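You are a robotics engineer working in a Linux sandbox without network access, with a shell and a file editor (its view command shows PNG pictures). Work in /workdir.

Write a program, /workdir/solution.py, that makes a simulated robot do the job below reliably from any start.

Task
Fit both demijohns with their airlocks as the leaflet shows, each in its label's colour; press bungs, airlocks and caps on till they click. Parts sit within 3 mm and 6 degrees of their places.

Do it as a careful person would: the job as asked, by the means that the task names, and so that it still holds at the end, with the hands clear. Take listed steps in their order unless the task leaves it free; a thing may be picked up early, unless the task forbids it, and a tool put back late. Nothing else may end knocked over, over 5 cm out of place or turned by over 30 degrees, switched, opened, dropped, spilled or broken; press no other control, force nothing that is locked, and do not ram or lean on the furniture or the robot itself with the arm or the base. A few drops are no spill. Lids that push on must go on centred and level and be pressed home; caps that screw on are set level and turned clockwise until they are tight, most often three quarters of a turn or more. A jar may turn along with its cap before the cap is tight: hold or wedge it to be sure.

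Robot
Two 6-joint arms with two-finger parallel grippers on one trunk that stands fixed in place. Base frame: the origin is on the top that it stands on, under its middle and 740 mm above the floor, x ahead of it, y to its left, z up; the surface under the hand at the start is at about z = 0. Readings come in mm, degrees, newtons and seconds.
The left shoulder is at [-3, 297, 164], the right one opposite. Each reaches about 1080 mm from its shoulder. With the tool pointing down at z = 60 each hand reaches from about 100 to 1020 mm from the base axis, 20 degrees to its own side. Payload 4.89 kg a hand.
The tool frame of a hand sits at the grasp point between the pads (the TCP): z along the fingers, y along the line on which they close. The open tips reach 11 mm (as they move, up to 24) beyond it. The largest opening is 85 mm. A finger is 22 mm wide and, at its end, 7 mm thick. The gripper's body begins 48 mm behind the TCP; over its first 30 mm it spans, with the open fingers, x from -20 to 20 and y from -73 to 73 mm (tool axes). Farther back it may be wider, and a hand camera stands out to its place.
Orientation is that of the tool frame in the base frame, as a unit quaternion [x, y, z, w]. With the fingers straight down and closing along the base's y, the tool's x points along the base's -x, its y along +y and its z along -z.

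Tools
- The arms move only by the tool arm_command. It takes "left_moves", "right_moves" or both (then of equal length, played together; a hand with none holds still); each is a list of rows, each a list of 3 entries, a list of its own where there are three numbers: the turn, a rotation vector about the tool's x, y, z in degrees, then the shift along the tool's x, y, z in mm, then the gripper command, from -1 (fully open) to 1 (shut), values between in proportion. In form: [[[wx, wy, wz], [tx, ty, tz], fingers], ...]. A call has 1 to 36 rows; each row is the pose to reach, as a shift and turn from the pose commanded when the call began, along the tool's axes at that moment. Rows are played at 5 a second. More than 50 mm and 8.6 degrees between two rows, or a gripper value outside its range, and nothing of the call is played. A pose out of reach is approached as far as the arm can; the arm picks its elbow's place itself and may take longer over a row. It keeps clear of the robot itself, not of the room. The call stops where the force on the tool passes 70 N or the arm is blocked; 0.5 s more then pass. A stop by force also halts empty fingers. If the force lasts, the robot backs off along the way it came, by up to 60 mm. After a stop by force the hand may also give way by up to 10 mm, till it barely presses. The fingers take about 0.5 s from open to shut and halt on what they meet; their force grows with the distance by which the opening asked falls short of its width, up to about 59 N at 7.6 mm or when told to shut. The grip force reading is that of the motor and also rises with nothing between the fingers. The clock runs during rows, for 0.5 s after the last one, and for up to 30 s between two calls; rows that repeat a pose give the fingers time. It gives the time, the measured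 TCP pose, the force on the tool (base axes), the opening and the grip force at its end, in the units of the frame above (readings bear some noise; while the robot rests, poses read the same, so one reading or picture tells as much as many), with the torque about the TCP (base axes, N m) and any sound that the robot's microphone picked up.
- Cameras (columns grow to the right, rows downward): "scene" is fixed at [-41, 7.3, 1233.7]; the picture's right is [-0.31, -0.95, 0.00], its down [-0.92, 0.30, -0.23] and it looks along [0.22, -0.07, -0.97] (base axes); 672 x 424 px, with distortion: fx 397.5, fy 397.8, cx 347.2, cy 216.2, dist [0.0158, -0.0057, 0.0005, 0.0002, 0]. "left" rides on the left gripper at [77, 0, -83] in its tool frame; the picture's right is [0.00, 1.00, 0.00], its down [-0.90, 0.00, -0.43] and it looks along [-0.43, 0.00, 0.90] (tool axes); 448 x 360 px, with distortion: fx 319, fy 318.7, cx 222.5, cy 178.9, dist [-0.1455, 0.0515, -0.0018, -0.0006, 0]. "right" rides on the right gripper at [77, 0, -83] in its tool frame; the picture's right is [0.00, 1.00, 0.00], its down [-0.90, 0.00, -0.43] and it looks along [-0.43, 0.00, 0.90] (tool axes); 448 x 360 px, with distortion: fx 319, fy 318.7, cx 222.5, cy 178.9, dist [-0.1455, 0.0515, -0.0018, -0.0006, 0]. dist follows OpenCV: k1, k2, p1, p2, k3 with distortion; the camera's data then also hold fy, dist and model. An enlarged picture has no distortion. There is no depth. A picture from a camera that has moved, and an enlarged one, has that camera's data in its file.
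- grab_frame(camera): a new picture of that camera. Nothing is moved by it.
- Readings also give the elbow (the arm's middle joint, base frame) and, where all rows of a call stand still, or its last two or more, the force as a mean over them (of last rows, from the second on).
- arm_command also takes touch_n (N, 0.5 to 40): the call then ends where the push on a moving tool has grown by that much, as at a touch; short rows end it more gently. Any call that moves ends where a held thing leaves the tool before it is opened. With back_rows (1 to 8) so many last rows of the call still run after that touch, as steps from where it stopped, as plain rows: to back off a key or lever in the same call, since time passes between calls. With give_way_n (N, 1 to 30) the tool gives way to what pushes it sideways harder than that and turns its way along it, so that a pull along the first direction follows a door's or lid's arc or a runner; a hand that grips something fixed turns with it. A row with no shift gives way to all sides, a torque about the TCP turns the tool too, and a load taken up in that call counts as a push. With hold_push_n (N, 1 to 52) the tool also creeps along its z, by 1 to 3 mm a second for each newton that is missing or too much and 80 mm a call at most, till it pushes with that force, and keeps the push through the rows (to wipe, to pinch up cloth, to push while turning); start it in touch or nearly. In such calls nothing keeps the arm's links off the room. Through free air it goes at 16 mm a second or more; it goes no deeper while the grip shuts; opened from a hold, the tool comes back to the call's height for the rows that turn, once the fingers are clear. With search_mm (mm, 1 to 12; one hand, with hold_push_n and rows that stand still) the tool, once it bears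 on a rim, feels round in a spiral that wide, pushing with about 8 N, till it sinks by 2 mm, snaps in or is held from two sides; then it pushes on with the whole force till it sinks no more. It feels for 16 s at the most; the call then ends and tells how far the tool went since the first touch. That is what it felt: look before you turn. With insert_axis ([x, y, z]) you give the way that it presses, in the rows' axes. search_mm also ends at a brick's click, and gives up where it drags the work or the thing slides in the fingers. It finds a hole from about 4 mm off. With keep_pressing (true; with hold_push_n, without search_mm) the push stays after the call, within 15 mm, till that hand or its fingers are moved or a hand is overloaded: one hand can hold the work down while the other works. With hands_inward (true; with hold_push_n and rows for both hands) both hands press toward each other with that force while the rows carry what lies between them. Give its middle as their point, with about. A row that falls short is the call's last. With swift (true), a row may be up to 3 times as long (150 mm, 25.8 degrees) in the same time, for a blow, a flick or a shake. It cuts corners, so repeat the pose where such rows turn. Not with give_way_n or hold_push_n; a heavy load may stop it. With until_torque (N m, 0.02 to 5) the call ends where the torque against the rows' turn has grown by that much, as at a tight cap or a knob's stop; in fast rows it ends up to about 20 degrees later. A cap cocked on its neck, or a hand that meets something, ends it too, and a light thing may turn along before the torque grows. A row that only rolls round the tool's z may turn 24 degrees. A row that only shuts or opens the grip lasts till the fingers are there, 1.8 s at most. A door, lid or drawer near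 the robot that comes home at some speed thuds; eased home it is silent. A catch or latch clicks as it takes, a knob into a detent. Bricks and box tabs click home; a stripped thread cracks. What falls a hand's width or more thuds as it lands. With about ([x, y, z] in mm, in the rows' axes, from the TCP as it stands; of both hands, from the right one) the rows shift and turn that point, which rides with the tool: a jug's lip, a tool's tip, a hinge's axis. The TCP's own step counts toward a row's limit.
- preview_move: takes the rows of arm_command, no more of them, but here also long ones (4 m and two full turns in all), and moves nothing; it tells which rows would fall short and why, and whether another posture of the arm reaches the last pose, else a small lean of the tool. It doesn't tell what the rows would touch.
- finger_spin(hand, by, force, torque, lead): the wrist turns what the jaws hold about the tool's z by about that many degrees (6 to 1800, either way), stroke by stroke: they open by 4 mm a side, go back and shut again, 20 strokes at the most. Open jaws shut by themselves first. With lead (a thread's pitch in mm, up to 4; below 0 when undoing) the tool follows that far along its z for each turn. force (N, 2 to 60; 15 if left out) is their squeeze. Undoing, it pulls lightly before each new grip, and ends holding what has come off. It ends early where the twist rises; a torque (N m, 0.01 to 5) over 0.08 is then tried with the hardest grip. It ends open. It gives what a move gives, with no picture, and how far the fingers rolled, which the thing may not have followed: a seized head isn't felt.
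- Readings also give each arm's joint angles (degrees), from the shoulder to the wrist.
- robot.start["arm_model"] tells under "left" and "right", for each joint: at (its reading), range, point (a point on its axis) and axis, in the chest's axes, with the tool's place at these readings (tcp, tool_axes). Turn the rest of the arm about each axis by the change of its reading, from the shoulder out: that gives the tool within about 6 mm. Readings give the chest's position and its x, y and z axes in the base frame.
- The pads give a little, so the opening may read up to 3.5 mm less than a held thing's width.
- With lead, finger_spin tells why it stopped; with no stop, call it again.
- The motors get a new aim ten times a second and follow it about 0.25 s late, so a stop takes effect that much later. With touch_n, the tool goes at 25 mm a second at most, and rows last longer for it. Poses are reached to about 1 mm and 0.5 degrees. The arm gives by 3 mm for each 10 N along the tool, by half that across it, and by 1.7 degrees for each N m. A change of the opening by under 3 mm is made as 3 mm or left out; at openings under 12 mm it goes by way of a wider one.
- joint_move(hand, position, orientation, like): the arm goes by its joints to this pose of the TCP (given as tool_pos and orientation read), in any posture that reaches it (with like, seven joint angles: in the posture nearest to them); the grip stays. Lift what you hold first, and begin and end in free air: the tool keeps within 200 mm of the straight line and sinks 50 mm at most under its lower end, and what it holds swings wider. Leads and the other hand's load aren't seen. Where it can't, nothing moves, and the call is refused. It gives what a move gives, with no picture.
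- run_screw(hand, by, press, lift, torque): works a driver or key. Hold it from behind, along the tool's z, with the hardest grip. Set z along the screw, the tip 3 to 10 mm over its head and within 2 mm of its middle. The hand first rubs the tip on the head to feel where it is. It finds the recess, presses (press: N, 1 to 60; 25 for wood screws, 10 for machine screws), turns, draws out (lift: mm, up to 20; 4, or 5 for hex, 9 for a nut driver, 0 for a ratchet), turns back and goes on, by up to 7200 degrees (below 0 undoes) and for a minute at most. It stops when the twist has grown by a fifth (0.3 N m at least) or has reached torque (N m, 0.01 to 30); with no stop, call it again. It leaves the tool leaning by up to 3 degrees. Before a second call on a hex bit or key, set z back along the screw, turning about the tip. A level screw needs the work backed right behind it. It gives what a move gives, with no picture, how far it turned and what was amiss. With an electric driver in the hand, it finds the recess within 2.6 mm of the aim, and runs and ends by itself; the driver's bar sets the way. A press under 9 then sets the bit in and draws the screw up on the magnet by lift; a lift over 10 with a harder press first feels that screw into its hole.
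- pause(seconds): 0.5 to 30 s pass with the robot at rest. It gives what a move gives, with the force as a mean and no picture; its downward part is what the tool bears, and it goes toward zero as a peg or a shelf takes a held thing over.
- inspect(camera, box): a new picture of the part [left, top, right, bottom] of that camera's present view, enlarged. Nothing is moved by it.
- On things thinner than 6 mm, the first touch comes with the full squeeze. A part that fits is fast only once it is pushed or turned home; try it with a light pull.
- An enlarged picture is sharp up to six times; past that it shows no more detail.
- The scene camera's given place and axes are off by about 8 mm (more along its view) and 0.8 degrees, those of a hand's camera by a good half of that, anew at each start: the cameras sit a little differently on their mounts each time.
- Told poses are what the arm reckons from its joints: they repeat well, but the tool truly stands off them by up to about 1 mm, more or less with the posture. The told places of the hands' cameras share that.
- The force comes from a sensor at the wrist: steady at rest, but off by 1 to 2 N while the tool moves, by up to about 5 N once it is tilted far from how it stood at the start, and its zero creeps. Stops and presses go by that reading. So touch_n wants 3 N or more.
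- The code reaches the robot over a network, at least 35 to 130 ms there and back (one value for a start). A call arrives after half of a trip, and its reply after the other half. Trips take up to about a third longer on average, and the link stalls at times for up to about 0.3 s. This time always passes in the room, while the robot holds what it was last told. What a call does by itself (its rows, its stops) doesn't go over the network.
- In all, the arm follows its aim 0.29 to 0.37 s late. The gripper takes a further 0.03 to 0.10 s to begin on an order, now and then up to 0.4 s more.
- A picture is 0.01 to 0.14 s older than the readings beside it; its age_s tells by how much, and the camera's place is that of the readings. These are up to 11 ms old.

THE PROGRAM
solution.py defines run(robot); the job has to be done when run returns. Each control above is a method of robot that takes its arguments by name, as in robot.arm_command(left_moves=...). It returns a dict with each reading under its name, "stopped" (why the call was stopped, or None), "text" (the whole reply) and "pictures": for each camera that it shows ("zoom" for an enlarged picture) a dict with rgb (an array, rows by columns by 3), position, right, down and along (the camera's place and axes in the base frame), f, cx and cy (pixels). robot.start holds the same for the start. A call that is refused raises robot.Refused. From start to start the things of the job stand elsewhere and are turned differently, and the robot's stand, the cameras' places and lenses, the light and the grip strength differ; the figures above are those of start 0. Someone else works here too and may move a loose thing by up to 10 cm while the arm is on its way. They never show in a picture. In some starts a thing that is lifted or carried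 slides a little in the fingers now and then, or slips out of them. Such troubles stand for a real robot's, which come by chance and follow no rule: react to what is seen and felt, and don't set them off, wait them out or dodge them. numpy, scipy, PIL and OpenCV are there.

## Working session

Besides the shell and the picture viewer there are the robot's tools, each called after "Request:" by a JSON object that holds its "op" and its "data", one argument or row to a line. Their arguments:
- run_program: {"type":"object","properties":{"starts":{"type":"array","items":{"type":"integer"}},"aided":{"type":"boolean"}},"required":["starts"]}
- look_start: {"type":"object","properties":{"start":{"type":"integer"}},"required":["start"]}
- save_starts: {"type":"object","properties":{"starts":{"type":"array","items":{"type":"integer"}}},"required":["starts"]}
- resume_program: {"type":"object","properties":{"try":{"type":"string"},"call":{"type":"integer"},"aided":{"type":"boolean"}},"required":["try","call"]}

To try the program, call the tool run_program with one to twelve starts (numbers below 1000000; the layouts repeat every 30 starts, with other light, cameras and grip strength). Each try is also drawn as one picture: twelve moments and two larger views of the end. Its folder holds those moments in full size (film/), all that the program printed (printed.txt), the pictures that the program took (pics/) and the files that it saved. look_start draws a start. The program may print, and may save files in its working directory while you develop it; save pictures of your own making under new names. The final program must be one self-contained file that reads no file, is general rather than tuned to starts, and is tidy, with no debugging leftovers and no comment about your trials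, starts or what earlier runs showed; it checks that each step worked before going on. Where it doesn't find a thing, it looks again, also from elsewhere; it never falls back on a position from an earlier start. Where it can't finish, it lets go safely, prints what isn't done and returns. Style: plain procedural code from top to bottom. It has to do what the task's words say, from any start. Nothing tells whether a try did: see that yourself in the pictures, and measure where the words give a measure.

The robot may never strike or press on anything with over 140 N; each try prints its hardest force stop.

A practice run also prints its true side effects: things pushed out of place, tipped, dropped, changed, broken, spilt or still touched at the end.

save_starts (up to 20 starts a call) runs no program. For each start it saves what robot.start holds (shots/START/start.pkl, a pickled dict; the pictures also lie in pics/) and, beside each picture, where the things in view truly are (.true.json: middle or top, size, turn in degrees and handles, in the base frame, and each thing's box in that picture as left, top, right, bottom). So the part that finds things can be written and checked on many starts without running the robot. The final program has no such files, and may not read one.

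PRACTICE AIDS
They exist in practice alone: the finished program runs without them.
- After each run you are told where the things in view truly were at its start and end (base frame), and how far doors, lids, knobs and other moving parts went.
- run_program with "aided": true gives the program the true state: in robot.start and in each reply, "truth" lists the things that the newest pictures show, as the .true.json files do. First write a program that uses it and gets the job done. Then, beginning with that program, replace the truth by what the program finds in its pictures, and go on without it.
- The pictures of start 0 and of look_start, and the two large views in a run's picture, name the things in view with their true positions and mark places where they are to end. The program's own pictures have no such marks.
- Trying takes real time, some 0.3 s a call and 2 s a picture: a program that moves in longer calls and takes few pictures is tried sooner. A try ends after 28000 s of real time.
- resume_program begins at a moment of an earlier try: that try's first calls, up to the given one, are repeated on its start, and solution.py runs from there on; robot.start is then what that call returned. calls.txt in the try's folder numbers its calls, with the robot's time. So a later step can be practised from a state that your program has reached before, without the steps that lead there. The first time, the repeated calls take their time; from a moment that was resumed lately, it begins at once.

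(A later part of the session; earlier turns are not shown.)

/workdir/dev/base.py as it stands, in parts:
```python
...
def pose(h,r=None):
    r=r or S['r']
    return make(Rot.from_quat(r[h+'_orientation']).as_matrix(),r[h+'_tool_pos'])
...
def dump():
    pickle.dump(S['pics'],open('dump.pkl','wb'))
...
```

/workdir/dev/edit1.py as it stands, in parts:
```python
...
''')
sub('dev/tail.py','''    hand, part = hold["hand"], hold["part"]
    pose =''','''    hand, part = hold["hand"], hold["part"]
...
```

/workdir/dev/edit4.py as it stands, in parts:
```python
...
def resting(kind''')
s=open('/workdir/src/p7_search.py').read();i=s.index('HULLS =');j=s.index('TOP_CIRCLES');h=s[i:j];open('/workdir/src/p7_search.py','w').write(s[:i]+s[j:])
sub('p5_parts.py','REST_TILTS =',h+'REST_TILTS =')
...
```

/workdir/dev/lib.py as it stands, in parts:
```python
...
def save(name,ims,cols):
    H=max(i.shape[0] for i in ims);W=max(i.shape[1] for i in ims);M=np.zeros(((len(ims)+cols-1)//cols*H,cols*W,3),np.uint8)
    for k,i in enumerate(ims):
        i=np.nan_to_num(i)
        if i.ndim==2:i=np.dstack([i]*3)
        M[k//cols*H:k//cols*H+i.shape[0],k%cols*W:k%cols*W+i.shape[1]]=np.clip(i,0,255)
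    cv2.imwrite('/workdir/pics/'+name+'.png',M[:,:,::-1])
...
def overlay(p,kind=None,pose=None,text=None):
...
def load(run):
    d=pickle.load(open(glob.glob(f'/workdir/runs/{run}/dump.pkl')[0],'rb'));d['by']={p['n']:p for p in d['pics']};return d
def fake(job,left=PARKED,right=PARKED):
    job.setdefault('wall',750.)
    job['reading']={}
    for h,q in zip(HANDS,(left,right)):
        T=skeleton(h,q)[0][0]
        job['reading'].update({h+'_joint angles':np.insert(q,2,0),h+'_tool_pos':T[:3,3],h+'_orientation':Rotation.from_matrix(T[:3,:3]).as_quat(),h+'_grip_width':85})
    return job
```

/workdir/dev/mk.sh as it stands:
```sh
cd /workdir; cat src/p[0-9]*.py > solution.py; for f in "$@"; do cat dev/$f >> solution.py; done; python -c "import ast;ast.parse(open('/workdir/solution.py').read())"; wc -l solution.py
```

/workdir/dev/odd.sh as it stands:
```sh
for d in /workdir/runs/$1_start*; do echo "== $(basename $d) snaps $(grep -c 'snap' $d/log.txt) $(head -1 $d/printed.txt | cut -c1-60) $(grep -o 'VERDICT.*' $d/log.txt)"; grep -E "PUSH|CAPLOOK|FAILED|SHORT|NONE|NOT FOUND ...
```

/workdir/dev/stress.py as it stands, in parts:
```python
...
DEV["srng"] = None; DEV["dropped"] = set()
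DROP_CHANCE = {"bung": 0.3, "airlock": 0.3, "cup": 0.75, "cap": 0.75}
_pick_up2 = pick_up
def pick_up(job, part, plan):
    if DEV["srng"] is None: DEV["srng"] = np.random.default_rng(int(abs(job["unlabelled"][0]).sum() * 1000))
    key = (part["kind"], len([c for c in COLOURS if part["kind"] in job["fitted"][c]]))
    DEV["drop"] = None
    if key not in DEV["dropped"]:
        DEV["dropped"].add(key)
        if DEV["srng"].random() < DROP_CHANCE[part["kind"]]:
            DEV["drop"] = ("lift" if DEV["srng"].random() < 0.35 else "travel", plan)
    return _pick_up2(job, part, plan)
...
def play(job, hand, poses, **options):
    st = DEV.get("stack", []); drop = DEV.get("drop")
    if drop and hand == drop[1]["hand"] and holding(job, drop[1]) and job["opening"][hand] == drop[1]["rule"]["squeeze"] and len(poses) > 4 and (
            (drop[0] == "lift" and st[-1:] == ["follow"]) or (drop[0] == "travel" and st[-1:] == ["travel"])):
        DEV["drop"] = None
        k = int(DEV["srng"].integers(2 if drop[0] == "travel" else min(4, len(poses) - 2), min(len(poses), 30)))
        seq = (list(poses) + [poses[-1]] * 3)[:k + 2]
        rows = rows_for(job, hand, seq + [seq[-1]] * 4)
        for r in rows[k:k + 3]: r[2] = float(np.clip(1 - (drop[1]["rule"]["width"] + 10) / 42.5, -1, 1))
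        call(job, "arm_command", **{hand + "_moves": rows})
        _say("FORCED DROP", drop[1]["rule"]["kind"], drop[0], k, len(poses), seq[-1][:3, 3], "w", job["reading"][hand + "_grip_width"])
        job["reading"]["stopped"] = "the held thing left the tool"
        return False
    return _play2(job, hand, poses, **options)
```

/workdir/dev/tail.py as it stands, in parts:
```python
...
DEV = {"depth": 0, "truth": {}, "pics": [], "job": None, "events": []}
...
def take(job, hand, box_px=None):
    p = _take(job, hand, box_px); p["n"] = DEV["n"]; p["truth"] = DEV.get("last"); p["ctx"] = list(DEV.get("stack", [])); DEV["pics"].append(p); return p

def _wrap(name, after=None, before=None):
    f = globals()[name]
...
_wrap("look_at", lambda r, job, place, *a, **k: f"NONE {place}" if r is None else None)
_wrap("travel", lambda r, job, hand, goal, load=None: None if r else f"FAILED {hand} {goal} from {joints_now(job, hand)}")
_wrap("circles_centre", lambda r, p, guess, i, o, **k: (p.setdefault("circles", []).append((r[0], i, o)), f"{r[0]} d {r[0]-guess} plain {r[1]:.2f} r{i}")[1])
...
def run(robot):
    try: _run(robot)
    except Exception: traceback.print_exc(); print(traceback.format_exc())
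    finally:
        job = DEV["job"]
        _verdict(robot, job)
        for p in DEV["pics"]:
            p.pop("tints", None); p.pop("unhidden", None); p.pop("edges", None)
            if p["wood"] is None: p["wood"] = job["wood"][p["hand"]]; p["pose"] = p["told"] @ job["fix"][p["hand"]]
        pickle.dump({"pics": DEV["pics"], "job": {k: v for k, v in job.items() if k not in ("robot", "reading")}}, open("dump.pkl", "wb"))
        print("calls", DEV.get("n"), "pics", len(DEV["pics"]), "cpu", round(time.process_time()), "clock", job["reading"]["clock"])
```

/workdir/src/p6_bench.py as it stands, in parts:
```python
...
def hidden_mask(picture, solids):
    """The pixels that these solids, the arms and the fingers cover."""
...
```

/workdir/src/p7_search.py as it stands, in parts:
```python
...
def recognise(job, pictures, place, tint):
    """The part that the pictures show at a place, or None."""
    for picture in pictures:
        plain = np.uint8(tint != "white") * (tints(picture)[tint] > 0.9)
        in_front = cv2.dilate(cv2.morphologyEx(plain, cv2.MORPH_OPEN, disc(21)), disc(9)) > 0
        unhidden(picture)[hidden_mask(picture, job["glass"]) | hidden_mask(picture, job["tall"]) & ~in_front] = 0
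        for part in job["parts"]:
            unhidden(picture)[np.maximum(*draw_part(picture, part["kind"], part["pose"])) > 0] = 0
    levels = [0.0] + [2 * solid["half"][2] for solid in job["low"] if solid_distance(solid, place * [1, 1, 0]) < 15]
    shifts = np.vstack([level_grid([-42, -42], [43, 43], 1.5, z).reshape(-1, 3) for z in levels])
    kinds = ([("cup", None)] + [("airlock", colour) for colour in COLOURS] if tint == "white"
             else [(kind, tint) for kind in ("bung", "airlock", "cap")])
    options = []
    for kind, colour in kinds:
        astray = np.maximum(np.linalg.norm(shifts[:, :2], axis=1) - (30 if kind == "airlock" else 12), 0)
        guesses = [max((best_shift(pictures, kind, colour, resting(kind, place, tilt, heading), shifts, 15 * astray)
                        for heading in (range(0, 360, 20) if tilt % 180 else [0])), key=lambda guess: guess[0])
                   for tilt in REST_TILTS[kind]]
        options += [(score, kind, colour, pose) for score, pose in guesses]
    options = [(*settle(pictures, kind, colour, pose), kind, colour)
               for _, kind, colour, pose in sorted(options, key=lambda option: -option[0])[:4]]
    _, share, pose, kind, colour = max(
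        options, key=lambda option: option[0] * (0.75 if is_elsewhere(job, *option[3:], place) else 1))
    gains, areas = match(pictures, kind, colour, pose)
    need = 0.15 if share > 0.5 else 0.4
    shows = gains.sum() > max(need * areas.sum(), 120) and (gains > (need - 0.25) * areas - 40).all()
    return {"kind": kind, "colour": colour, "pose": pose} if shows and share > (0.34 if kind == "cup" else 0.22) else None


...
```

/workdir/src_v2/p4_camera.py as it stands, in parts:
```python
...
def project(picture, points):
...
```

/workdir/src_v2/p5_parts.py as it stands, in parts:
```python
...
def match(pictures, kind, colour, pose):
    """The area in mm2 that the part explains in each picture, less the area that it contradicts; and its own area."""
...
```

```bash
cd /workdir; sh dev/odd.sh 037 120 4 | grep -E "^==|PUSH|CAPLOOK"; f() { sed -n "/fit > $2/,/fit === $2/p" runs/037_start$1/log.txt | sed -E 's/ +/ /g; s/\[ /[/g; s/ cpu [0-9.]+//; s/; the commanded.*\[/ [/' | cut -c1-150 | head -$3; }; echo == 114; f 114 "green airlock" 14; f 114 "green cup" 22; echo == 144; f 144 "green cup" 30
```

```text
== 037_start101 snaps 6 Both demijohns are fitted. VERDICT all within
== 037_start102 snaps 6 Both demijohns are fitted. VERDICT all within
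== 037_start114 snaps 5 Not done: cup on the green demijohn, cap on the green demijo VERDICT ['green cup OFF 170.0 tilt 0', 'green cap OFF 320.1 tilt 0']
[343.0] plan_push PUSH right park -35.0 at [351.6 -176.9 31.1] z [-0.2 0.2 -0.9] stroke [-152. 0. 0.] #144
[368.3] push_clear PUSHED [134.9 -171.1 18.5] #148
== 037_start144 snaps 5 Not done: cup on the green demijohn, cap on the green demijo VERDICT ['green cup OFF 171.0 tilt 0', 'green cap OFF 320.1 tilt 0']
== 037_start146 snaps 1  
== 037_start54 snaps 6 Both demijohns are fitted. VERDICT all within
[335.8] plan_push PUSH right park -35.0 at [351.4 -176.4 31.1] z [-0.2 0.2 -0.9] stroke [-152. 0. 0.] #139
[361.9] push_clear PUSHED [134.2 -170.2 18.4] #143
== 037_start94 snaps 6 Both demijohns are fitted. VERDICT all within
== 037_start96 snaps 6 Both demijohns are fitted. VERDICT all within
== 037_start98 snaps 6 Both demijohns are fitted. VERDICT ['red cup OFF 170.0 tilt 0']
[388.1] plan_push PUSH left park 60.0 at [344.9 -267.2 31.1] z [-0.2 0.2 -0.9] stroke [-142. 0. 0.] #158
== 037_start99 snaps 6 Both demijohns are fitted. VERDICT all within
== 114
[343.0] fit > green airlock
[343.0] choose_plan right w10 cost 62.6 direct False grip [-19.5 0. 42.5] pitch -135.0 open 15 lean 52 park -35.0 #144
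[343.0] plan_push PUSH right park -35.0 at [351.6 -176.9 31.1] z [-0.2 0.2 -0.9] stroke [-152. 0. 0.] #144
[368.3] push_clear PUSHED [134.9 -171.1 18.5] #148
[384.8] recognise green airlock [147.9 -157.6 18.2] tilt 90 hd 156 m [71. 84.] err [-0.1 0.4 0.2] Ttilt 90 #156
[384.8] choose_plan right w36 cost 7.0 direct True grip [27. 0. 23.] pitch -75.0 open 56 lean 15 park -35.0 #156
[391.2] circles_centre [318.8 -54.9 212. ] d [-0.9 -0.1 0. ] plain 0.35 r19 #158
[394.3] still_there True [147.4 -158.4 18.2] tilt 90 hd 158 m 0.99/1237 err [-0.6 -0.4 0.2] Ttilt 90 #160
[400.1] still_there True [147.4 -158.4 18.2] tilt 90 hd 158 m 0.94/1278 err [-0.6 -0.4 0.2] Ttilt 90 #162
[402.1] set_fingers GRIP 29 w 35.6 gf 50.2 #163
[402.1] has_slid ok gain 0.00 [27.3 -0. 23.1] pitch -75.0 w 35.6 tilt 90 err [-0.8 0.2 0.2] Ttilt 90 #164
[405.1] has_slid ok gain 0.00 [27.3 -0. 23.1] pitch -75.0 w 35.6 tilt 90 err [-1.4 0.5 1. ] Ttilt 90 #166
[411.4] has_slid ok gain 0.00 [27.3 -0. 23.1] pitch -75.0 w 35.6 tilt 0 err [-1. 0.2 1. ] Ttilt 1 #168
[417.9] lower above 17.5 w 35.6 F [-1.5, -2.8, -4.1] #171
[541.0] fit > green cup
[589.5] note_loose_things spots 57 #237
[601.4] recognise NONE at [183.3 -70.8 28. ] white (2 pics) #241
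[610.4] recognise NONE at [176.2 68.6 28. ] white (2 pics) #245
[623.0] recognise NONE at [191.7 55. 28. ] white (2 pics) #249
[632.6] recognise NONE at [-37.2 113.7 28. ] white (2 pics) #253
[642.9] recognise NONE at [190.3 12.4 28. ] white (2 pics) #257
[701.8] note_loose_things spots 69 #279
[716.0] recognise NONE at [173.9 -46.9 28. ] white (2 pics) #283
[728.9] recognise NONE at [-33.2 131.8 28. ] white (2 pics) #287
[746.7] recognise NONE at [511.4 -25.4 28. ] white (2 pics) #291
[761.7] recognise NONE at [224.7 402.9 28. ] white (2 pics) #295
[781.1] recognise NONE at [108. -256.1 28. ] white (2 pics) #299
[846.5] note_loose_things spots 57 #321
[858.6] recognise NONE at [9.7 86.4 28. ] white (2 pics) #325
[873.7] recognise NONE at [-25. -173. 28.] white (2 pics) #329
[885.6] recognise NONE at [-19.4 -233.2 28. ] white (2 pics) #333
[907.6] recognise NONE at [-14.9 177. 28. ] white (2 pics) #337
[919.9] recognise NONE at [5.3 181.9 28. ] white (2 pics) #341
[976.2] note_loose_things spots 40 #363
[990.2] recognise NONE at [-32.3 153.9 28. ] white (2 pics) #367
[1006.1] recognise NONE at [-12.5 -159.3 28. ] white (2 pics) #371
== 144
[724.1] fit > green cup
[724.1] choose_plan left w21 cost 8.2 direct True grip [0. 0. 35.] pitch 0.0 open 41 lean 0 park -35.0 #292
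[731.2] still_there True [307.2 449.5 18. ] tilt 0 hd 0 m 0.93/426 err [-0.8 0.5 0. ] Ttilt 0 #294
[737.4] still_there True [307.2 449.2 18. ] tilt 0 hd 0 m 0.92/441 err [-0.8 0.2 0. ] Ttilt 0 #296
[739.5] set_fingers GRIP 15 w 20.4 gf 23.0 #297
[746.9] !! call 299 ['heard: thud']
[746.9] FORCED DROP cup travel 7 18 [415. 201.7 317.2] w 14.7
[746.9] travel FAILED left [47. 4.3 82.6 87.1 90.2 47. ] from [12.9 -13.5 106.1 92.9 90. 46.2] #299
[766.8] recognise NONE at [-9. 265.8 28. ] white (2 pics) #307
[782.6] recognise NONE at [-17.3 132.7 28. ] white (2 pics) #311
[841.5] note_loose_things spots 30 #332
[854.4] recognise NONE at [-41.4 114.3 28. ] white (2 pics) #336
[868.7] recognise NONE at [-25.5 -219.8 28. ] white (2 pics) #340
[890.4] recognise NONE at [228.2 410.3 28. ] white (2 pics) #345
[904.3] recognise NONE at [189.6 55.6 28. ] white (2 pics) #349
[917.0] recognise NONE at [-18.7 152.8 28. ] white (2 pics) #353
[971.4] note_loose_things spots 30 #375
[983.0] recognise NONE at [0.2 119.9 28. ] white (2 pics) #379
[996.9] recognise NONE at [119.9 -271.2 28. ] white (2 pics) #383
[1011.5] recognise NONE at [-56.1 -679.3 28. ] white (2 pics) #387
[1031.7] recognise NONE at [501.1 -28.3 28. ] white (2 pics) #392
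[1044.8] recognise NONE at [-36.8 135.9 28. ] white (2 pics) #396
[1104.0] note_loose_things spots 24 #418
[1118.3] recognise NONE at [-66.1 -659.1 28. ] white (2 pics) #422
[1141.6] recognise NONE at [-33.5 -169. 28. ] white (2 pics) #427
[1163.8] recognise NONE at [-39.2 176.1 28. ] white (2 pics) #432
[1180.0] recognise NONE at [839.3 -52.1 28. ] white (2 pics) #437
[1197.7] recognise NONE at [-26.3 -225.4 28. ] white (2 pics) #441
[1266.3] note_loose_things spots 24 #464
[1276.6] recognise NONE at [-62.2 -303.7 28. ] white (2 pics) #468
```

View /workdir/pics/a.png

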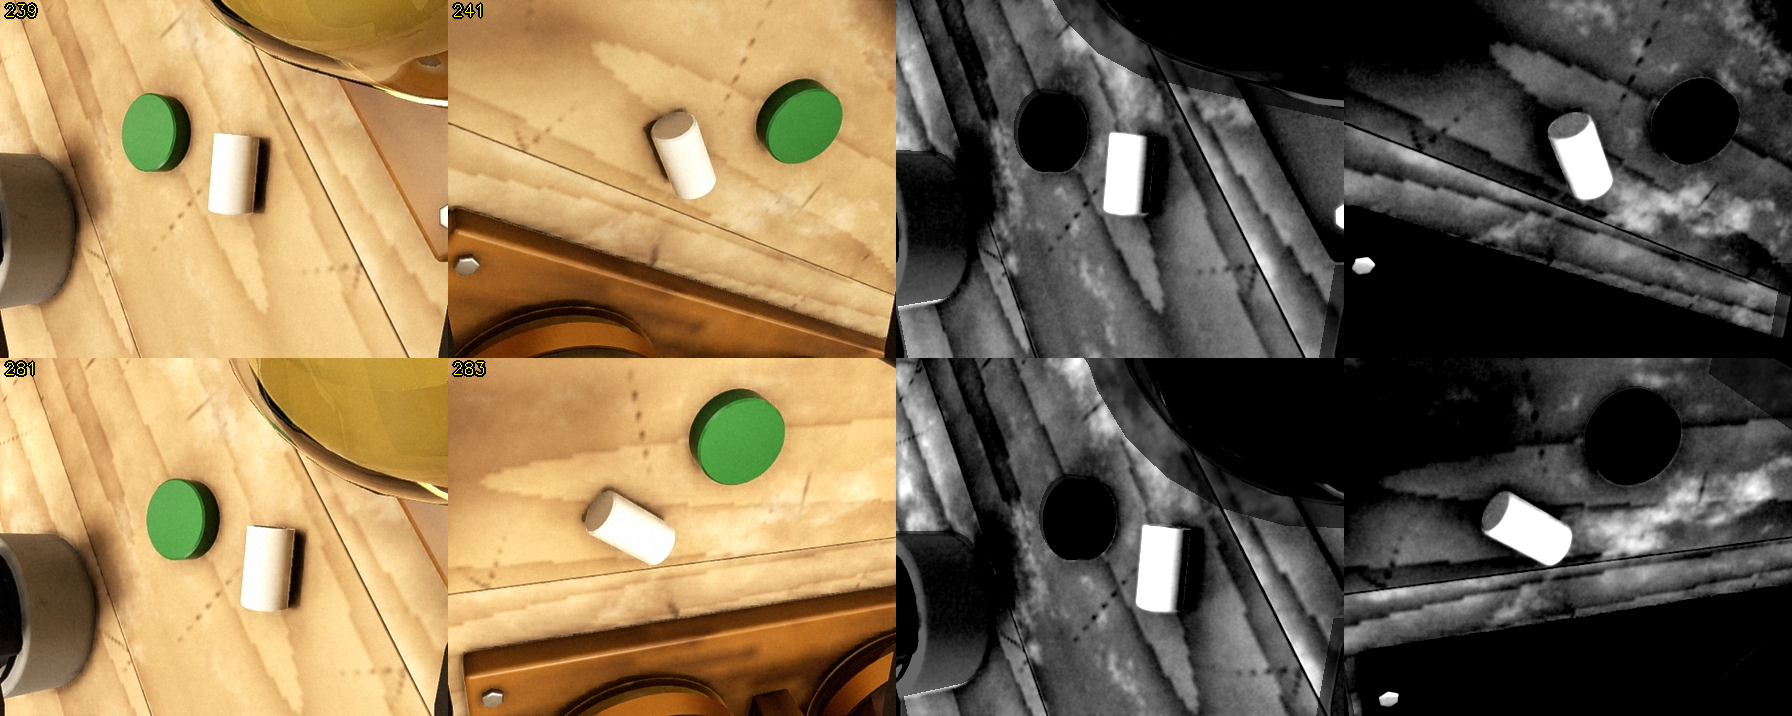

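```bash
cd /workdir; cat > dev/x10.py <<'E'
exec(open('/workdir/dev/lib.py').read())
import sys
log=[]
_s=settle
def settle(pictures,kind,colour,guess):
    r=_s(pictures,kind,colour,guess); log.append((r,kind,colour,match(pictures,kind,colour,r[2]))); return r
out=[]
runs=sorted(glob.glob('/workdir/runs/03[4567]_start*/dump.pkl')+glob.glob('/workdir/runs/02[78]_start*/dump.pkl'))[int(sys.argv[1])::2]
for f in runs:
    name=f.split('/')[-2]; d=load(name); job=fake(dict(d['job'])); job['glass']=job['tall'][:10]; job['fitted']={'red':[],'green':[]}
    for p in d['pics']:
        if 'rec' in p and p['rec']['tint']=='white' and (p['rec']['found'] is None or p['n']>70):
            ps=[d['by'][n] for n in p['rec']['ns']]
            job['parts']=p['rec']['parts']; job['low']=p['rec']['low']; log.clear()
            recognise(job,ps,p['rec']['place'],'white')
            (sc,share,pose),kind,colour,(g,a)=max(log,key=lambda l:l[0][0])
            nm='bubble cup' if kind=='cup' else f'{colour} airlock'
            true=any(t['name']==nm and np.linalg.norm(np.array(t['centre'])-pose[:3,3])<8 for q in ps for t in q['truth'])
            out.append((name,p['n'],kind,true,share,g,a,pose[:3,3]))
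            for q in ps:
                for k in ('tints','edges','unhidden'): q.pop(k,None)
pickle.dump(out,open(f'/tmp/cand{sys.argv[1]}.pkl','wb'))
E
(python dev/x10.py 0 & python dev/x10.py 1; wait); python - <<'E'
import pickle,numpy as np
o=sum((pickle.load(open(f'/tmp/cand{k}.pkl','rb')) for k in (0,1)),[])
for kind in ('cup','airlock'):
  for true in (True,False):
    r=sorted([(round(x[4]*x[5].sum()/max(x[6].sum(),1),3),round(x[4],2),round(x[5].sum()/max(x[6].sum(),1),2),round(x[5].sum()),len(x[5]),x[0][:3]+x[0][9:],x[1]) for x in o if x[2]==kind and x[3]==true])
    print(kind,true,len(r))
    for x in (r[:8] if true else r[-10:]): print('   ',*[float(v) if isinstance(v,np.floating) else v for v in x])
E
```

```text
cup True 52
    0.218 0.43 0.51 391 2 02721 353
    0.239 0.4 0.59 457 2 02721 340
    0.241 0.41 0.58 447 2 02721 315
    0.248 0.65 0.38 449 2 03698 288
    0.298 0.35 0.86 991 2 037102 234
    0.3 0.32 0.92 1094 2 037114 281
    0.3 0.33 0.91 1045 2 037114 239
    0.327 0.37 0.89 1051 2 03799 226
cup False 49
    0.03 0.06 0.48 558 2 03698 402
    0.031 0.09 0.34 406 2 03698 369
    0.034 0.07 0.52 637 2 036100 187
    0.038 0.07 0.53 411 2 03698 333
    0.214 0.46 0.46 355 2 02721 378
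    0.215 0.24 0.91 1089 2 02726 280
    0.218 0.24 0.9 1067 2 02726 272
    0.296 0.22 1.34 1573 2 02726 297
    0.361 0.27 1.34 1559 2 02726 305
    0.372 0.32 1.18 1444 2 02726 288
airlock True 5
    0.45 0.56 0.8 1870 2 03798 230
    0.526 0.56 0.94 1164 2 036100 222
    0.556 0.57 0.97 1500 2 036100 255
    0.563 0.58 0.98 1516 2 036100 279
    0.605 0.62 0.97 1521 2 036100 238
airlock False 41
    0.017 0.06 0.27 539 2 037144 482
    0.019 0.05 0.37 377 2 037114 293
    0.019 0.05 0.42 388 2 037114 378
    0.02 0.05 0.44 198 1 02721 471
    0.024 0.09 0.27 486 2 03487 161
    0.029 0.09 0.33 410 2 037144 420
    0.037 0.07 0.5 333 2 037114 323
    0.053 0.11 0.46 480 1 02721 469
    0.057 0.12 0.48 99 2 02721 419
    0.073 0.15 0.49 484 1 02721 467
```

```bash
cd /workdir; cat > dev/x11.py <<'E'
exec(open('/workdir/dev/lib.py').read())
d=load('037_start144'); ims=[]; P=[546,285,11]
job=fake(dict(d['job']))
ps=[p for p in d['pics'] if 300<p['n']<376 and 'look_at' not in p['ctx'] and (np.abs(project(p,P)-[224,180])<[224,180]).all()]
print(len(ps))
for p in ps[:8]:
    im=overlay(p); h=hidden_mask(p,job['tall']); cv2.drawContours(im,cv2.findContours(h.astype(np.uint8),cv2.RETR_LIST,cv2.CHAIN_APPROX_NONE)[0],-1,(255,0,255),1)
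    cv2.circle(im,tuple(int(v) for v in project(p,P)),16,(0,255,255),1); ims.append(im)
save('a',ims,4)
E
python dev/x11.py
```

```text
13
```

View /workdir/pics/a.png

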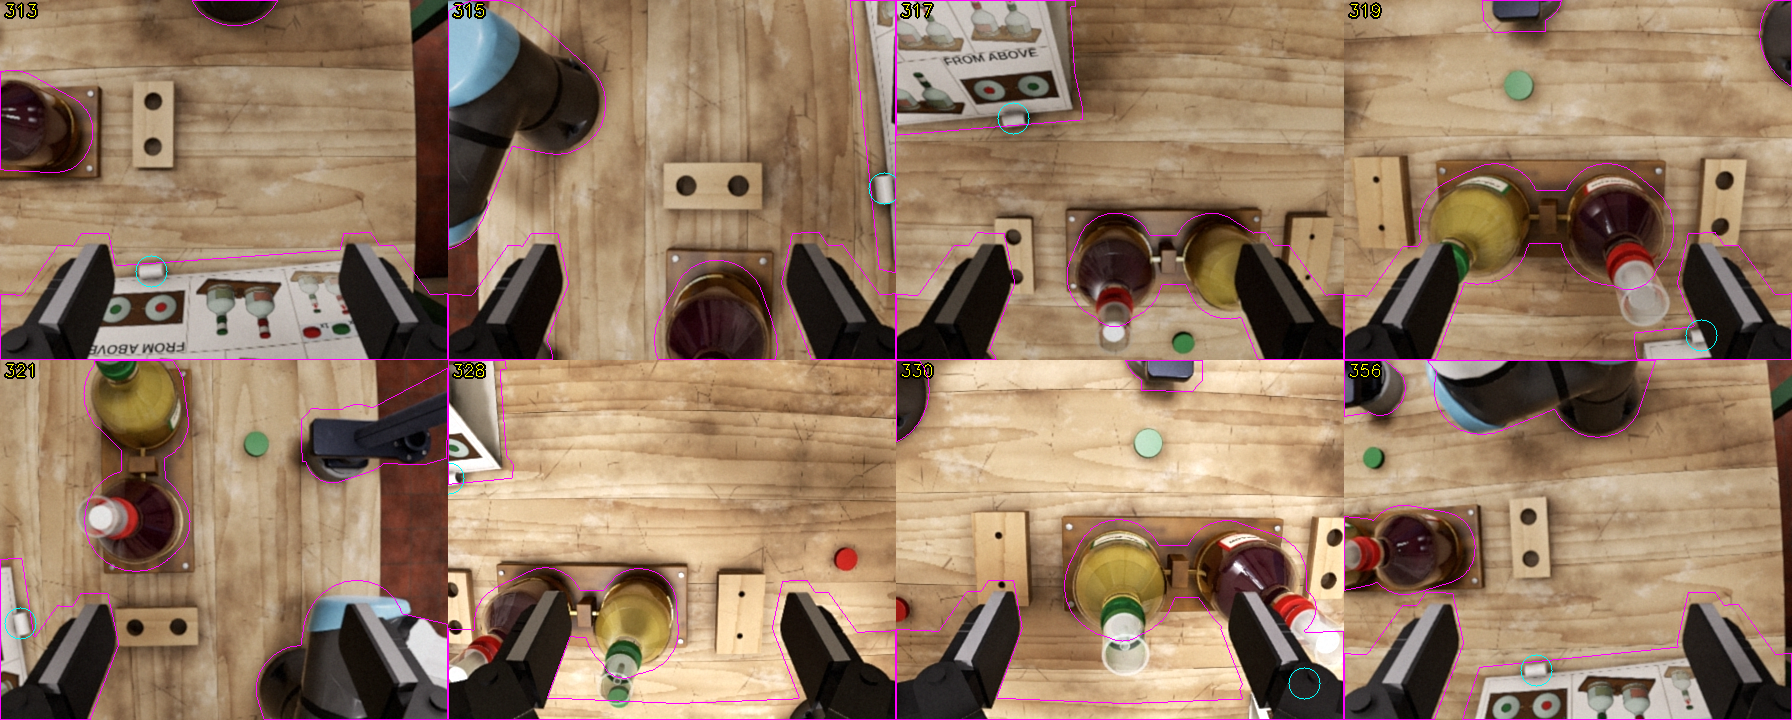

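```bash
cd /workdir; cat > dev/x12.py <<'E'
exec(open('/workdir/dev/lib.py').read())
o=sum((pickle.load(open(f'/tmp/cand{k}.pkl','rb')) for k in (0,1)),[])
ims=[]
for run,n in (('027_start26',272),('027_start26',297),('027_start26',288),('027_start21',378)):
    d=load(run); p=d['by'][n]; x=[x for x in o if x[0]==run and x[1]==n][0]
    print(run,n,x[7],[(t['centre'],t['tilt']) for t in p['truth'] if t['name']=='bubble cup'])
    for m in p['rec']['ns']:
        q=d['by'][m]; im=overlay(dict(rgb=q['rgb'],n=m)); cv2.circle(im,tuple(int(v) for v in project(q,x[7])),6,(0,255,255),2); ims.append(cv2.resize(im,None,fx=.75,fy=.75))
save('a',ims,4)
E
python dev/x12.py
```

```text
027_start26 272 [612.65 212.14  10.5 ] [([321.0, 115.0, 241.0], 0), ([634.0, -484.0, 11.0], 90)]
027_start26 297 [590.02 217.95  10.5 ] [([321.0, 115.0, 241.0], 0), ([634.0, -484.0, 11.0], 90)]
027_start26 288 [569.85 222.97  10.5 ] [([321.0, 115.0, 241.0], 0), ([634.0, -484.0, 11.0], 90)]
027_start21 378 [419.94 299.27  18.  ] []
```

View /workdir/pics/a.png

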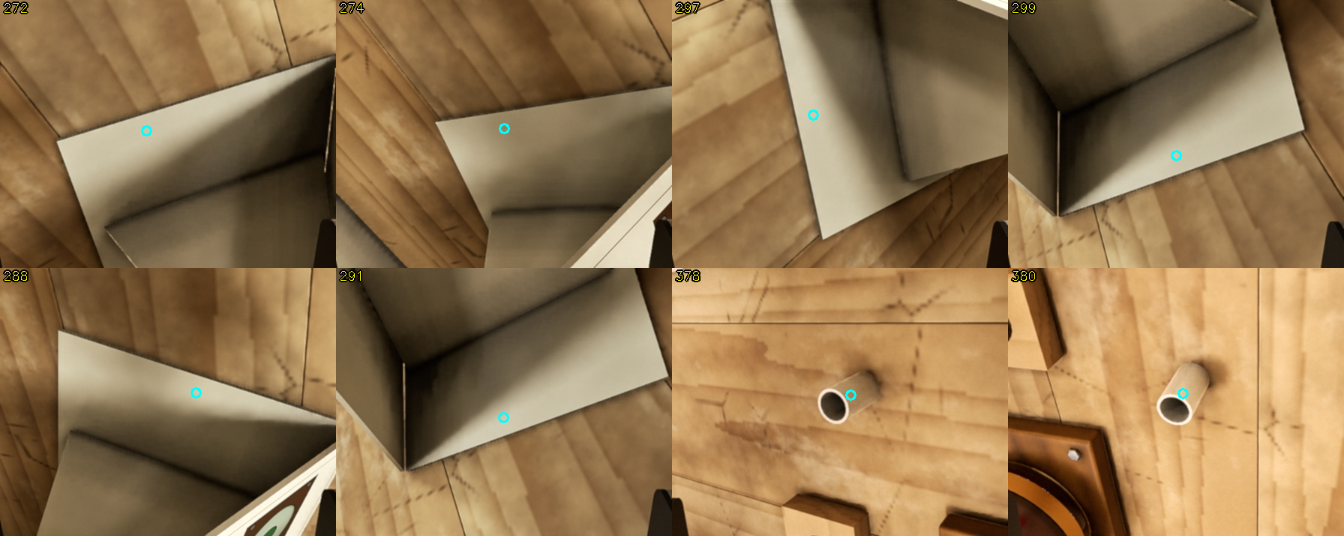

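```bash
cd /workdir; python - <<'E'
def sub(f,a,b):
    s=open(f).read(); assert s.count(a)==1,(s.count(a),a); open(f,'w').write(s.replace(a,b))
sub('src/p7_search.py','share > (0.34 if kind == "cup" else 0.22)','share > (0.27 if kind == "cup" else 0.22)')
sub('dev/tail.py','DEV["pics"].append(p); return p','''DEV["pics"].append(p)
    for q in DEV["pics"][-30:-12]: q.pop("tints", None); q.pop("unhidden", None); q.pop("edges", None)
    return p''')
sub('dev/tail.py','"clock", job["reading"]["clock"])','"clock", job["reading"]["clock"], "MB", __import__("resource").getrusage(0).ru_maxrss // 1024)')
s=open('dev/stress.py').read()
s=s.replace('{"bung": 0.3, "airlock": 0.3, "cup": 0.75, "cap": 0.75}','{"bung": 0.5, "airlock": 0.0, "cup": 0.4, "cap": 1.0}').replace('"lift" if DEV["srng"].random() < 0.35 else "travel"','"travel"')
s=s.replace('        seq = (list(poses)','        k = min(len(poses) - int(DEV["srng"].integers(1, 4)), 30)\n        seq = (list(poses)')
open('dev/stress2.py','w').write(s)
E
rm -rf runs/0[01][0-9]_start*/pics runs/02[0-5]_start*/pics; sh dev/mk.sh tail.py stress2.py
```

```text
2037 solution.py
```

Request:
{"op": "run_program", "data": {
  "starts": [96,103,104,105,106,107],
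  "aided": true
}}

```text
start 96: the program ran to its end; ended at 1099 s after 459 calls; force stops 0; side effects: none; picture: runs/038_start96/film.png
truly, at the start (base frame, mm): bubble cup middle [221.0, 90.0, 18.0], turned -120.0 degrees; bubble cup middle [284.0, 300.0, 18.0], turned -71.0 degrees; red bung middle [294.0, 368.0, 15.0], turned 158.0 degrees; red airlock middle [128.0, -67.0, 18.0], turned 24.0 degrees; red airlock cap middle [446.0, -394.0, 6.0], turned -40.0 degrees; green bung middle [118.0, 167.0, 15.0], turned -139.0 degrees; green airlock cap middle [295.0, -419.0, 6.0], turned -104.0 degrees; airlock leaflet middle [632.0, 348.0, 133.0], turned -73.0 degrees; airlock block middle [310.0, -330.0, 14.0], turned -90.0 degrees; bung block middle [310.0, 190.0, 10.0], turned -90.0 degrees
truly, at the end (base frame, mm): bubble cup middle [320.0, 14.0, 241.0], turned -135.0 degrees; bubble cup middle [320.0, -155.0, 241.0], turned 90.0 degrees; red bung middle [320.0, 15.0, 197.0], turned 142.0 degrees; red airlock middle [320.0, 15.0, 229.0], turned 134.0 degrees; red airlock cap middle [320.0, 15.0, 266.0], turned -104.0 degrees; green bung middle [320.0, -155.0, 197.0], turned -143.0 degrees; green airlock middle [320.0, -155.0, 229.0], turned -74.0 degrees; green airlock cap middle [320.0, -155.0, 266.0], turned -48.0 degrees
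Both demijohns are fitted.
calls 458 pics 155 cpu 99 clock 1098.6 MB 623

start 103: the program ran to its end; ended at 1202 s after 500 calls; force stops 0; side effects: none; picture: runs/038_start103/film.png
truly, at the start (base frame, mm): bubble cup middle [303.0, 438.0, 18.0], turned 157.0 degrees; bubble cup middle [145.0, 233.0, 18.0], turned -157.0 degrees; red bung middle [351.0, 372.0, 15.0], turned 106.0 degrees; red airlock middle [439.0, -102.0, 18.0], turned -102.0 degrees; red airlock cap middle [172.0, -353.0, 6.0], turned -173.0 degrees; green bung middle [203.0, 390.0, 15.0], turned 134.0 degrees; green airlock middle [371.0, -411.0, 18.0], turned 121.0 degrees; green airlock cap middle [194.0, -80.0, 6.0], turned 39.0 degrees; airlock leaflet middle [576.0, 297.0, 133.0], turned -83.0 degrees; airlock block middle [310.0, -230.0, 14.0], turned -90.0 degrees
truly, at the end (base frame, mm): bubble cup middle [320.0, 115.0, 241.0], turned 167.0 degrees; bubble cup middle [321.0, -54.0, 241.0], turned 32.0 degrees; red bung middle [320.0, 115.0, 197.0], turned 107.0 degrees; red airlock middle [320.0, 115.0, 229.0], turned 45.0 degrees; red airlock cap middle [320.0, 115.0, 266.0], turned 176.0 degrees; green bung middle [320.0, -55.0, 197.0], turned -80.0 degrees; green airlock middle [320.0, -55.0, 229.0], turned -146.0 degrees; green airlock cap middle [320.0, -55.0, 266.0], turned 35.0 degrees
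Both demijohns are fitted.
calls 499 pics 171 cpu 96 clock 1202.3 MB 533

start 104: the program ran to its end; ended at 1413 s after 580 calls; force stops 0; side effects: none; picture: runs/038_start104/film.png
truly, at the start (base frame, mm): bubble cup middle [173.0, 2.0, 18.0], turned -63.0 degrees; red bung middle [189.0, 369.0, 15.0], turned -120.0 degrees; red airlock middle [224.0, -416.0, 18.0], turned -59.0 degrees; red airlock cap middle [164.0, -59.0, 6.0], turned -116.0 degrees; green airlock middle [438.0, -158.0, 18.0], turned 121.0 degrees; green airlock cap middle [264.0, -537.0, 6.0], turned -39.0 degrees; airlock leaflet middle [574.0, 315.0, 133.0], turned -83.0 degrees
truly, at the end (base frame, mm): bubble cup middle [320.0, 15.0, 241.0], turned 158.0 degrees; bubble cup middle [173.0, 2.0, 18.0], turned -63.0 degrees; red bung middle [320.0, 15.0, 197.0], turned 82.0 degrees; red airlock middle [320.0, 15.0, 229.0], turned -41.0 degrees; red airlock cap middle [321.0, -58.0, 83.0], turned 135.0 degrees; green airlock middle [445.0, -167.0, 18.0], turned 44.0 degrees; green airlock cap middle [264.0, -537.0, 6.0], turned -39.0 degrees; airlock leaflet middle [574.0, 315.0, 133.0], turned -83.0 degrees
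Not done: bung on the green demijohn, airlock on the green demijohn, cup on the green demijohn, cap on the red demijohn, cap on the green demijohn
calls 579 pics 223 cpu 194 clock 1412.6 MB 476

start 105: the program ran to its end; ended at 1370 s after 561 calls; force stops 0; side effects: none; picture: runs/038_start105/film.png
truly, at the start (base frame, mm): bubble cup middle [422.0, 201.0, 18.0], turned -150.0 degrees; red bung middle [390.0, -123.0, 15.0], turned -56.0 degrees; red airlock cap middle [36.0, -169.0, 6.0], turned 36.0 degrees; green bung middle [333.0, 350.0, 15.0], turned -18.0 degrees; green airlock middle [302.0, -216.0, 23.0], turned -39.0 degrees; green airlock cap middle [161.0, -123.0, 6.0], turned 109.0 degrees; airlock leaflet middle [595.0, 329.0, 133.0], turned -79.0 degrees
truly, at the end (base frame, mm): bubble cup middle [270.0, -105.0, 241.0], turned -17.0 degrees; red bung middle [270.0, 65.0, 197.0], turned -37.0 degrees; red airlock middle [270.0, 65.0, 229.0], turned -38.0 degrees; red airlock cap middle [270.0, 65.0, 266.0], turned 140.0 degrees; green bung middle [270.0, -105.0, 197.0], turned -41.0 degrees; green airlock middle [270.0, -105.0, 229.0], turned 162.0 degrees; green airlock cap middle [270.0, -105.0, 266.0], turned 109.0 degrees; airlock leaflet middle [595.0, 329.0, 133.0], turned -79.0 degrees
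Both demijohns are fitted.
calls 560 pics 192 cpu 123 clock 1369.8 MB 535

start 106: the program ran to its end; ended at 1149 s after 487 calls; force stops 0; side effects: sr red bung on the floor; sr green lid on the floor; picture: runs/038_start106/film.png
truly, at the start (base frame, mm): bubble cup middle [331.0, 384.0, 18.0], turned -36.0 degrees; bubble cup middle [91.0, 250.0, 18.0], turned -36.0 degrees; red bung middle [329.0, 245.0, 15.0], turned -125.0 degrees; red airlock middle [300.0, -443.0, 18.0], turned 73.0 degrees; red airlock cap middle [420.0, -223.0, 6.0], turned -39.0 degrees; green airlock middle [126.0, -120.0, 21.0], turned -110.0 degrees; airlock leaflet middle [478.0, 250.0, 133.0], turned -92.0 degrees
truly, at the end (base frame, mm): bubble cup middle [331.0, 384.0, 18.0], turned -36.0 degrees; bubble cup middle [219.0, -106.0, 241.0], turned 180.0 degrees; red airlock middle [300.0, -443.0, 18.0], turned 73.0 degrees; red airlock cap middle [420.0, -223.0, 6.0], turned -39.0 degrees; green bung middle [220.0, -105.0, 197.0], turned -160.0 degrees; green airlock middle [220.0, -105.0, 229.0], turned -88.0 degrees; airlock leaflet middle [478.0, 250.0, 133.0], turned -92.0 degrees
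Not done: bung on the red demijohn, airlock on the red demijohn, cup on the red demijohn, cap on the red demijohn, cap on the green demijohn
calls 486 pics 201 cpu 116 clock 1148.5 MB 482

start 107: the program ran to its end; ended at 1282 s after 559 calls; force stops 0; side effects: sr red lock on the floor; sr green bung on the floor; picture: runs/038_start107/film.png
truly, at the start (base frame, mm): bubble cup middle [397.0, -98.0, 18.0], turned 105.0 degrees; bubble cup middle [279.0, 210.0, 18.0], turned 177.0 degrees; red bung middle [104.0, 291.0, 15.0], turned -55.0 degrees; red airlock middle [308.0, -596.0, 18.0], turned 104.0 degrees; red airlock cap middle [401.0, -240.0, 6.0], turned 81.0 degrees; green bung middle [90.0, 106.0, 15.0], turned -124.0 degrees; green airlock middle [468.0, -388.0, 18.0], turned -120.0 degrees; airlock leaflet middle [587.0, 219.0, 133.0], turned -104.0 degrees
truly, at the end (base frame, mm): bubble cup middle [397.0, -98.0, 18.0], turned 105.0 degrees; bubble cup middle [279.0, 210.0, 18.0], turned 177.0 degrees; red bung middle [270.0, -35.0, 197.0], turned 150.0 degrees; red airlock cap middle [401.0, -240.0, 6.0], turned 81.0 degrees; green airlock middle [468.0, -388.0, 18.0], turned -120.0 degrees; green airlock cap middle [313.0, -495.0, 6.0], turned 84.0 degrees
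Not done: bung on the green demijohn, airlock on the red demijohn, airlock on the green demijohn, cup on the red demijohn, cup on the green demijohn, cap on the red demijohn, cap on the green demijohn
calls 558 pics 223 cpu 135 clock 1281.5 MB 661
```

```bash
cd /workdir; for s in 96 103 104 105 106; do echo "== $s $(grep -o 'VERDICT.*' runs/038_start$s/log.txt | cut -c1-80)"; grep -E "FORCED DROP cap|CAPLOOK|r19.8|=== .* cap" runs/038_start$s/log.txt | sed -E 's/ +/ /g; s/\[ /[/g; s/ cpu [0-9.]+//' | cut -c1-110; done; f() { sed -n "/fit > $2/,/fit === $2/p" runs/038_start$1/log.txt | sed -E 's/ +/ /g; s/\[ /[/g; s/ cpu [0-9.]+//; s/; the commanded.*\[/ [/' | grep -v "still_there True" | cut -c1-140 | head -$3; }; echo == 104; f 104 "green bung" 22; echo == 107; f 107 "red airlock" 14
```

```text
== 96 VERDICT all within
[711.2] FORCED DROP cap travel 14 16 [321.5 14.7 359.7] w 35.3
[714.0] circles_centre [323.4 21. 275. ] d [2.7 6.5 0. ] plain 0.08 r19.8 #296
[714.0] cap_offset CAPLOOK None #296
[892.5] fit === red cap True #372
[912.2] FORCED DROP cap travel 10 12 [321.4 -156.4 361. ] w 35.3
[914.0] circles_centre [324.3 -156.4 275. ] d [3.5 -1. 0. ] plain 0.06 r19.8 #383
[914.0] cap_offset CAPLOOK None #383
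[1095.5] fit === green cap True #457
== 103 VERDICT all within
[983.7] FORCED DROP cap travel 22 25 [324.3 107.7 360.2] w 35.6
[985.7] circles_centre [324.3 117.2 275. ] d [4.2 2.2 0. ] plain 0.09 r19.8 #405
[985.7] cap_offset CAPLOOK None #405
[1158.2] fit === red cap True #481
[1182.3] FORCED DROP cap travel 16 17 [316. -57.7 359.9] w 35.3
[1185.3] circles_centre [320.3 -54. 275. ] d [0.7 0.1 0. ] plain 0.34 r19.8 #492
[1185.3] cap_offset CAPLOOK [0.7 0.1 0. ] #492
[1198.6] fit === green cap True #498
== 104 VERDICT ['red cap OFF 197.0 tilt 119', 'green bung unseen', 'green airlock OFF 2
[1021.4] FORCED DROP cap travel 15 18 [321. 13.5 359.8] w 35.2
[1025.0] circles_centre [313.4 14.8 275. ] d [-7.5 0.9 0. ] plain 0.08 r19.8 #414
[1025.0] cap_offset CAPLOOK None #414
[1406.2] fit === red cap False #578
== 105 VERDICT ['red cup OFF 170.0 tilt 0']
[806.1] FORCED DROP cap travel 18 20 [270.6 64.9 361.9] w 35.2
[807.9] circles_centre [276.9 62.8 275. ] d [7.3 -3.8 0. ] plain 0.08 r19.8 #345
[807.9] cap_offset CAPLOOK None #345
[1000.4] fit === red cap True #423
[1027.2] FORCED DROP cap travel 13 15 [266.5 -104.4 361.2] w 35.2
[1029.9] circles_centre [274.2 -104.7 275. ] d [5.2 -0.3 0. ] plain 0.08 r19.8 #435
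[1029.9] cap_offset CAPLOOK None #435
[1365.1] fit === green cap True #559
== 106 VERDICT ['red bung unseen', 'red airlock OFF 555.9 tilt 90', 'red cup OFF 171.0 
[825.4] FORCED DROP cap travel 13 16 [223.3 -107.7 362.1] w 35.2
[827.3] circles_centre [224.1 -106.3 275. ] d [3.2 -1. 0. ] plain 0.12 r19.8 #350
[827.3] cap_offset CAPLOOK [3.2 -1. 0. ] #350
[845.0] circles_centre [223.7 -106.1 275. ] d [2.8 -0.8 0. ] plain 0.11 r19.8 #359
[845.0] cap_offset CAPLOOK [2.8 -0.8 0. ] #359
[1143.5] fit === green cap False #485
== 104
[306.4] fit > green bung
[306.4] choose_plan right w42 cost 3.1 direct True grip [0. 0. 26.] pitch 0.0 open 62 lean 0 park -35.0 #126
[309.2] circles_centre [320.3 -154.6 198. ] d [2.3 4.4 0. ] plain 0.29 r15 #128
[309.2] circles_centre [320.4 -154.5 198. ] d [0.1 0.1 0. ] plain 0.30 r15 #129
[321.3] set_fingers GRIP 32 w 36.4 gf 28.6 #134
[321.3] has_slid ok gain 0.00 [-0.1 -0. 27.2] pitch 0.0 w 36.4 tilt 0 err [0.7 0.6 0.1] Ttilt 0 #135
[324.2] has_slid ok gain 0.00 [-0.1 -0. 27.2] pitch 0.0 w 36.4 tilt 0 err [0.8 0.2 -0.5] Ttilt 1 #137
[329.3] !! call 138 ['heard: thud']
[329.3] FORCED DROP bung travel 13 15 [320.4 -154.5 299.2] w 31.6
[335.9] lower above -3.7 w 13.7 F [0.7, 0.3, 0.3] #141
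[337.6] press_home None #142
[337.6] look_at NONE [321.8 -154.8 20. ] #142
[337.6] look_at NONE [321.8 -154.8 20. ] #142
[386.8] note_loose_things spots 76 #164
[396.9] recognise green bung [460.4 323. 15.1] tilt 0 hd 0 m [76. 96.] err [4.4 -5. -10.9] Ttilt 120 #168
[396.9] choose_plan right w42 cost 12.3 direct True grip [-7.5 0. 27.5] pitch 0.0 open 62 lean 0 park -35.0 #168
[410.7] set_fingers GRIP 32 w 37.6 gf 30.9 #173
[410.7] has_slid ok gain 0.00 [-8. 0. 28.3] pitch -0.5 w 37.6 tilt 0 err [3.9 -3.3 -10.9] Ttilt 120 #174
[413.6] has_slid ok gain 0.00 [-8. 0. 28.3] pitch -0.5 w 37.6 tilt 1 err [3.8 -3.3 -10.8] Ttilt 121 #176
[417.9] has_slid ok gain 0.00 [-8. 0. 28.3] pitch -0.5 w 37.6 tilt 0 err [0.6 -4.8 -10.6] Ttilt 120 #178
[424.5] lower above 9.7 w 42.8 F [1.6, -0.3, 0.5] #181
[432.0] SEARCH [-0.2 -1.4 -1.2] it sank and bears again, or is held fro
== 107
[809.2] fit > red airlock
[809.2] choose_plan right w36 cost 15.4 direct True grip [27. 0. 23.] pitch -75.0 open 56 lean 21 park -35.0 #363
[821.3] circles_centre [270.9 -34.4 212. ] d [0.5 1.4 0. ] plain 0.53 r19 #366
[834.1] set_fingers GRIP 29 w 35.6 gf 35.5 #371
[834.1] has_slid ok gain 0.00 [27.8 0. 23. ] pitch -75.2 w 35.6 tilt 90 err [0. 0.8 0.2] Ttilt 90 #372
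[836.6] !! call 373 stopped in row 10 (right hand): the held thing left the tool []
[836.6] follow SHORT [-0.5 -0. -0.7] [0.4, -1.8, -0.1] #373
[837.7] pick_up NONE #374
[840.4] !! call 375 ['heard: thud, thud, thud']
[850.7] recognise NONE at [317.1 -499.7 28. ] white (2 pics) #382
[859.2] recognise NONE at [258.7 -477.3 28. ] white (2 pics) #386
[910.3] note_loose_things spots 72 #408
[923.7] recognise NONE at [521.2 684.7 18. ] red (2 pics) #413
[931.7] recognise NONE at [514.1 658.3 18. ] red (2 pics) #417
```

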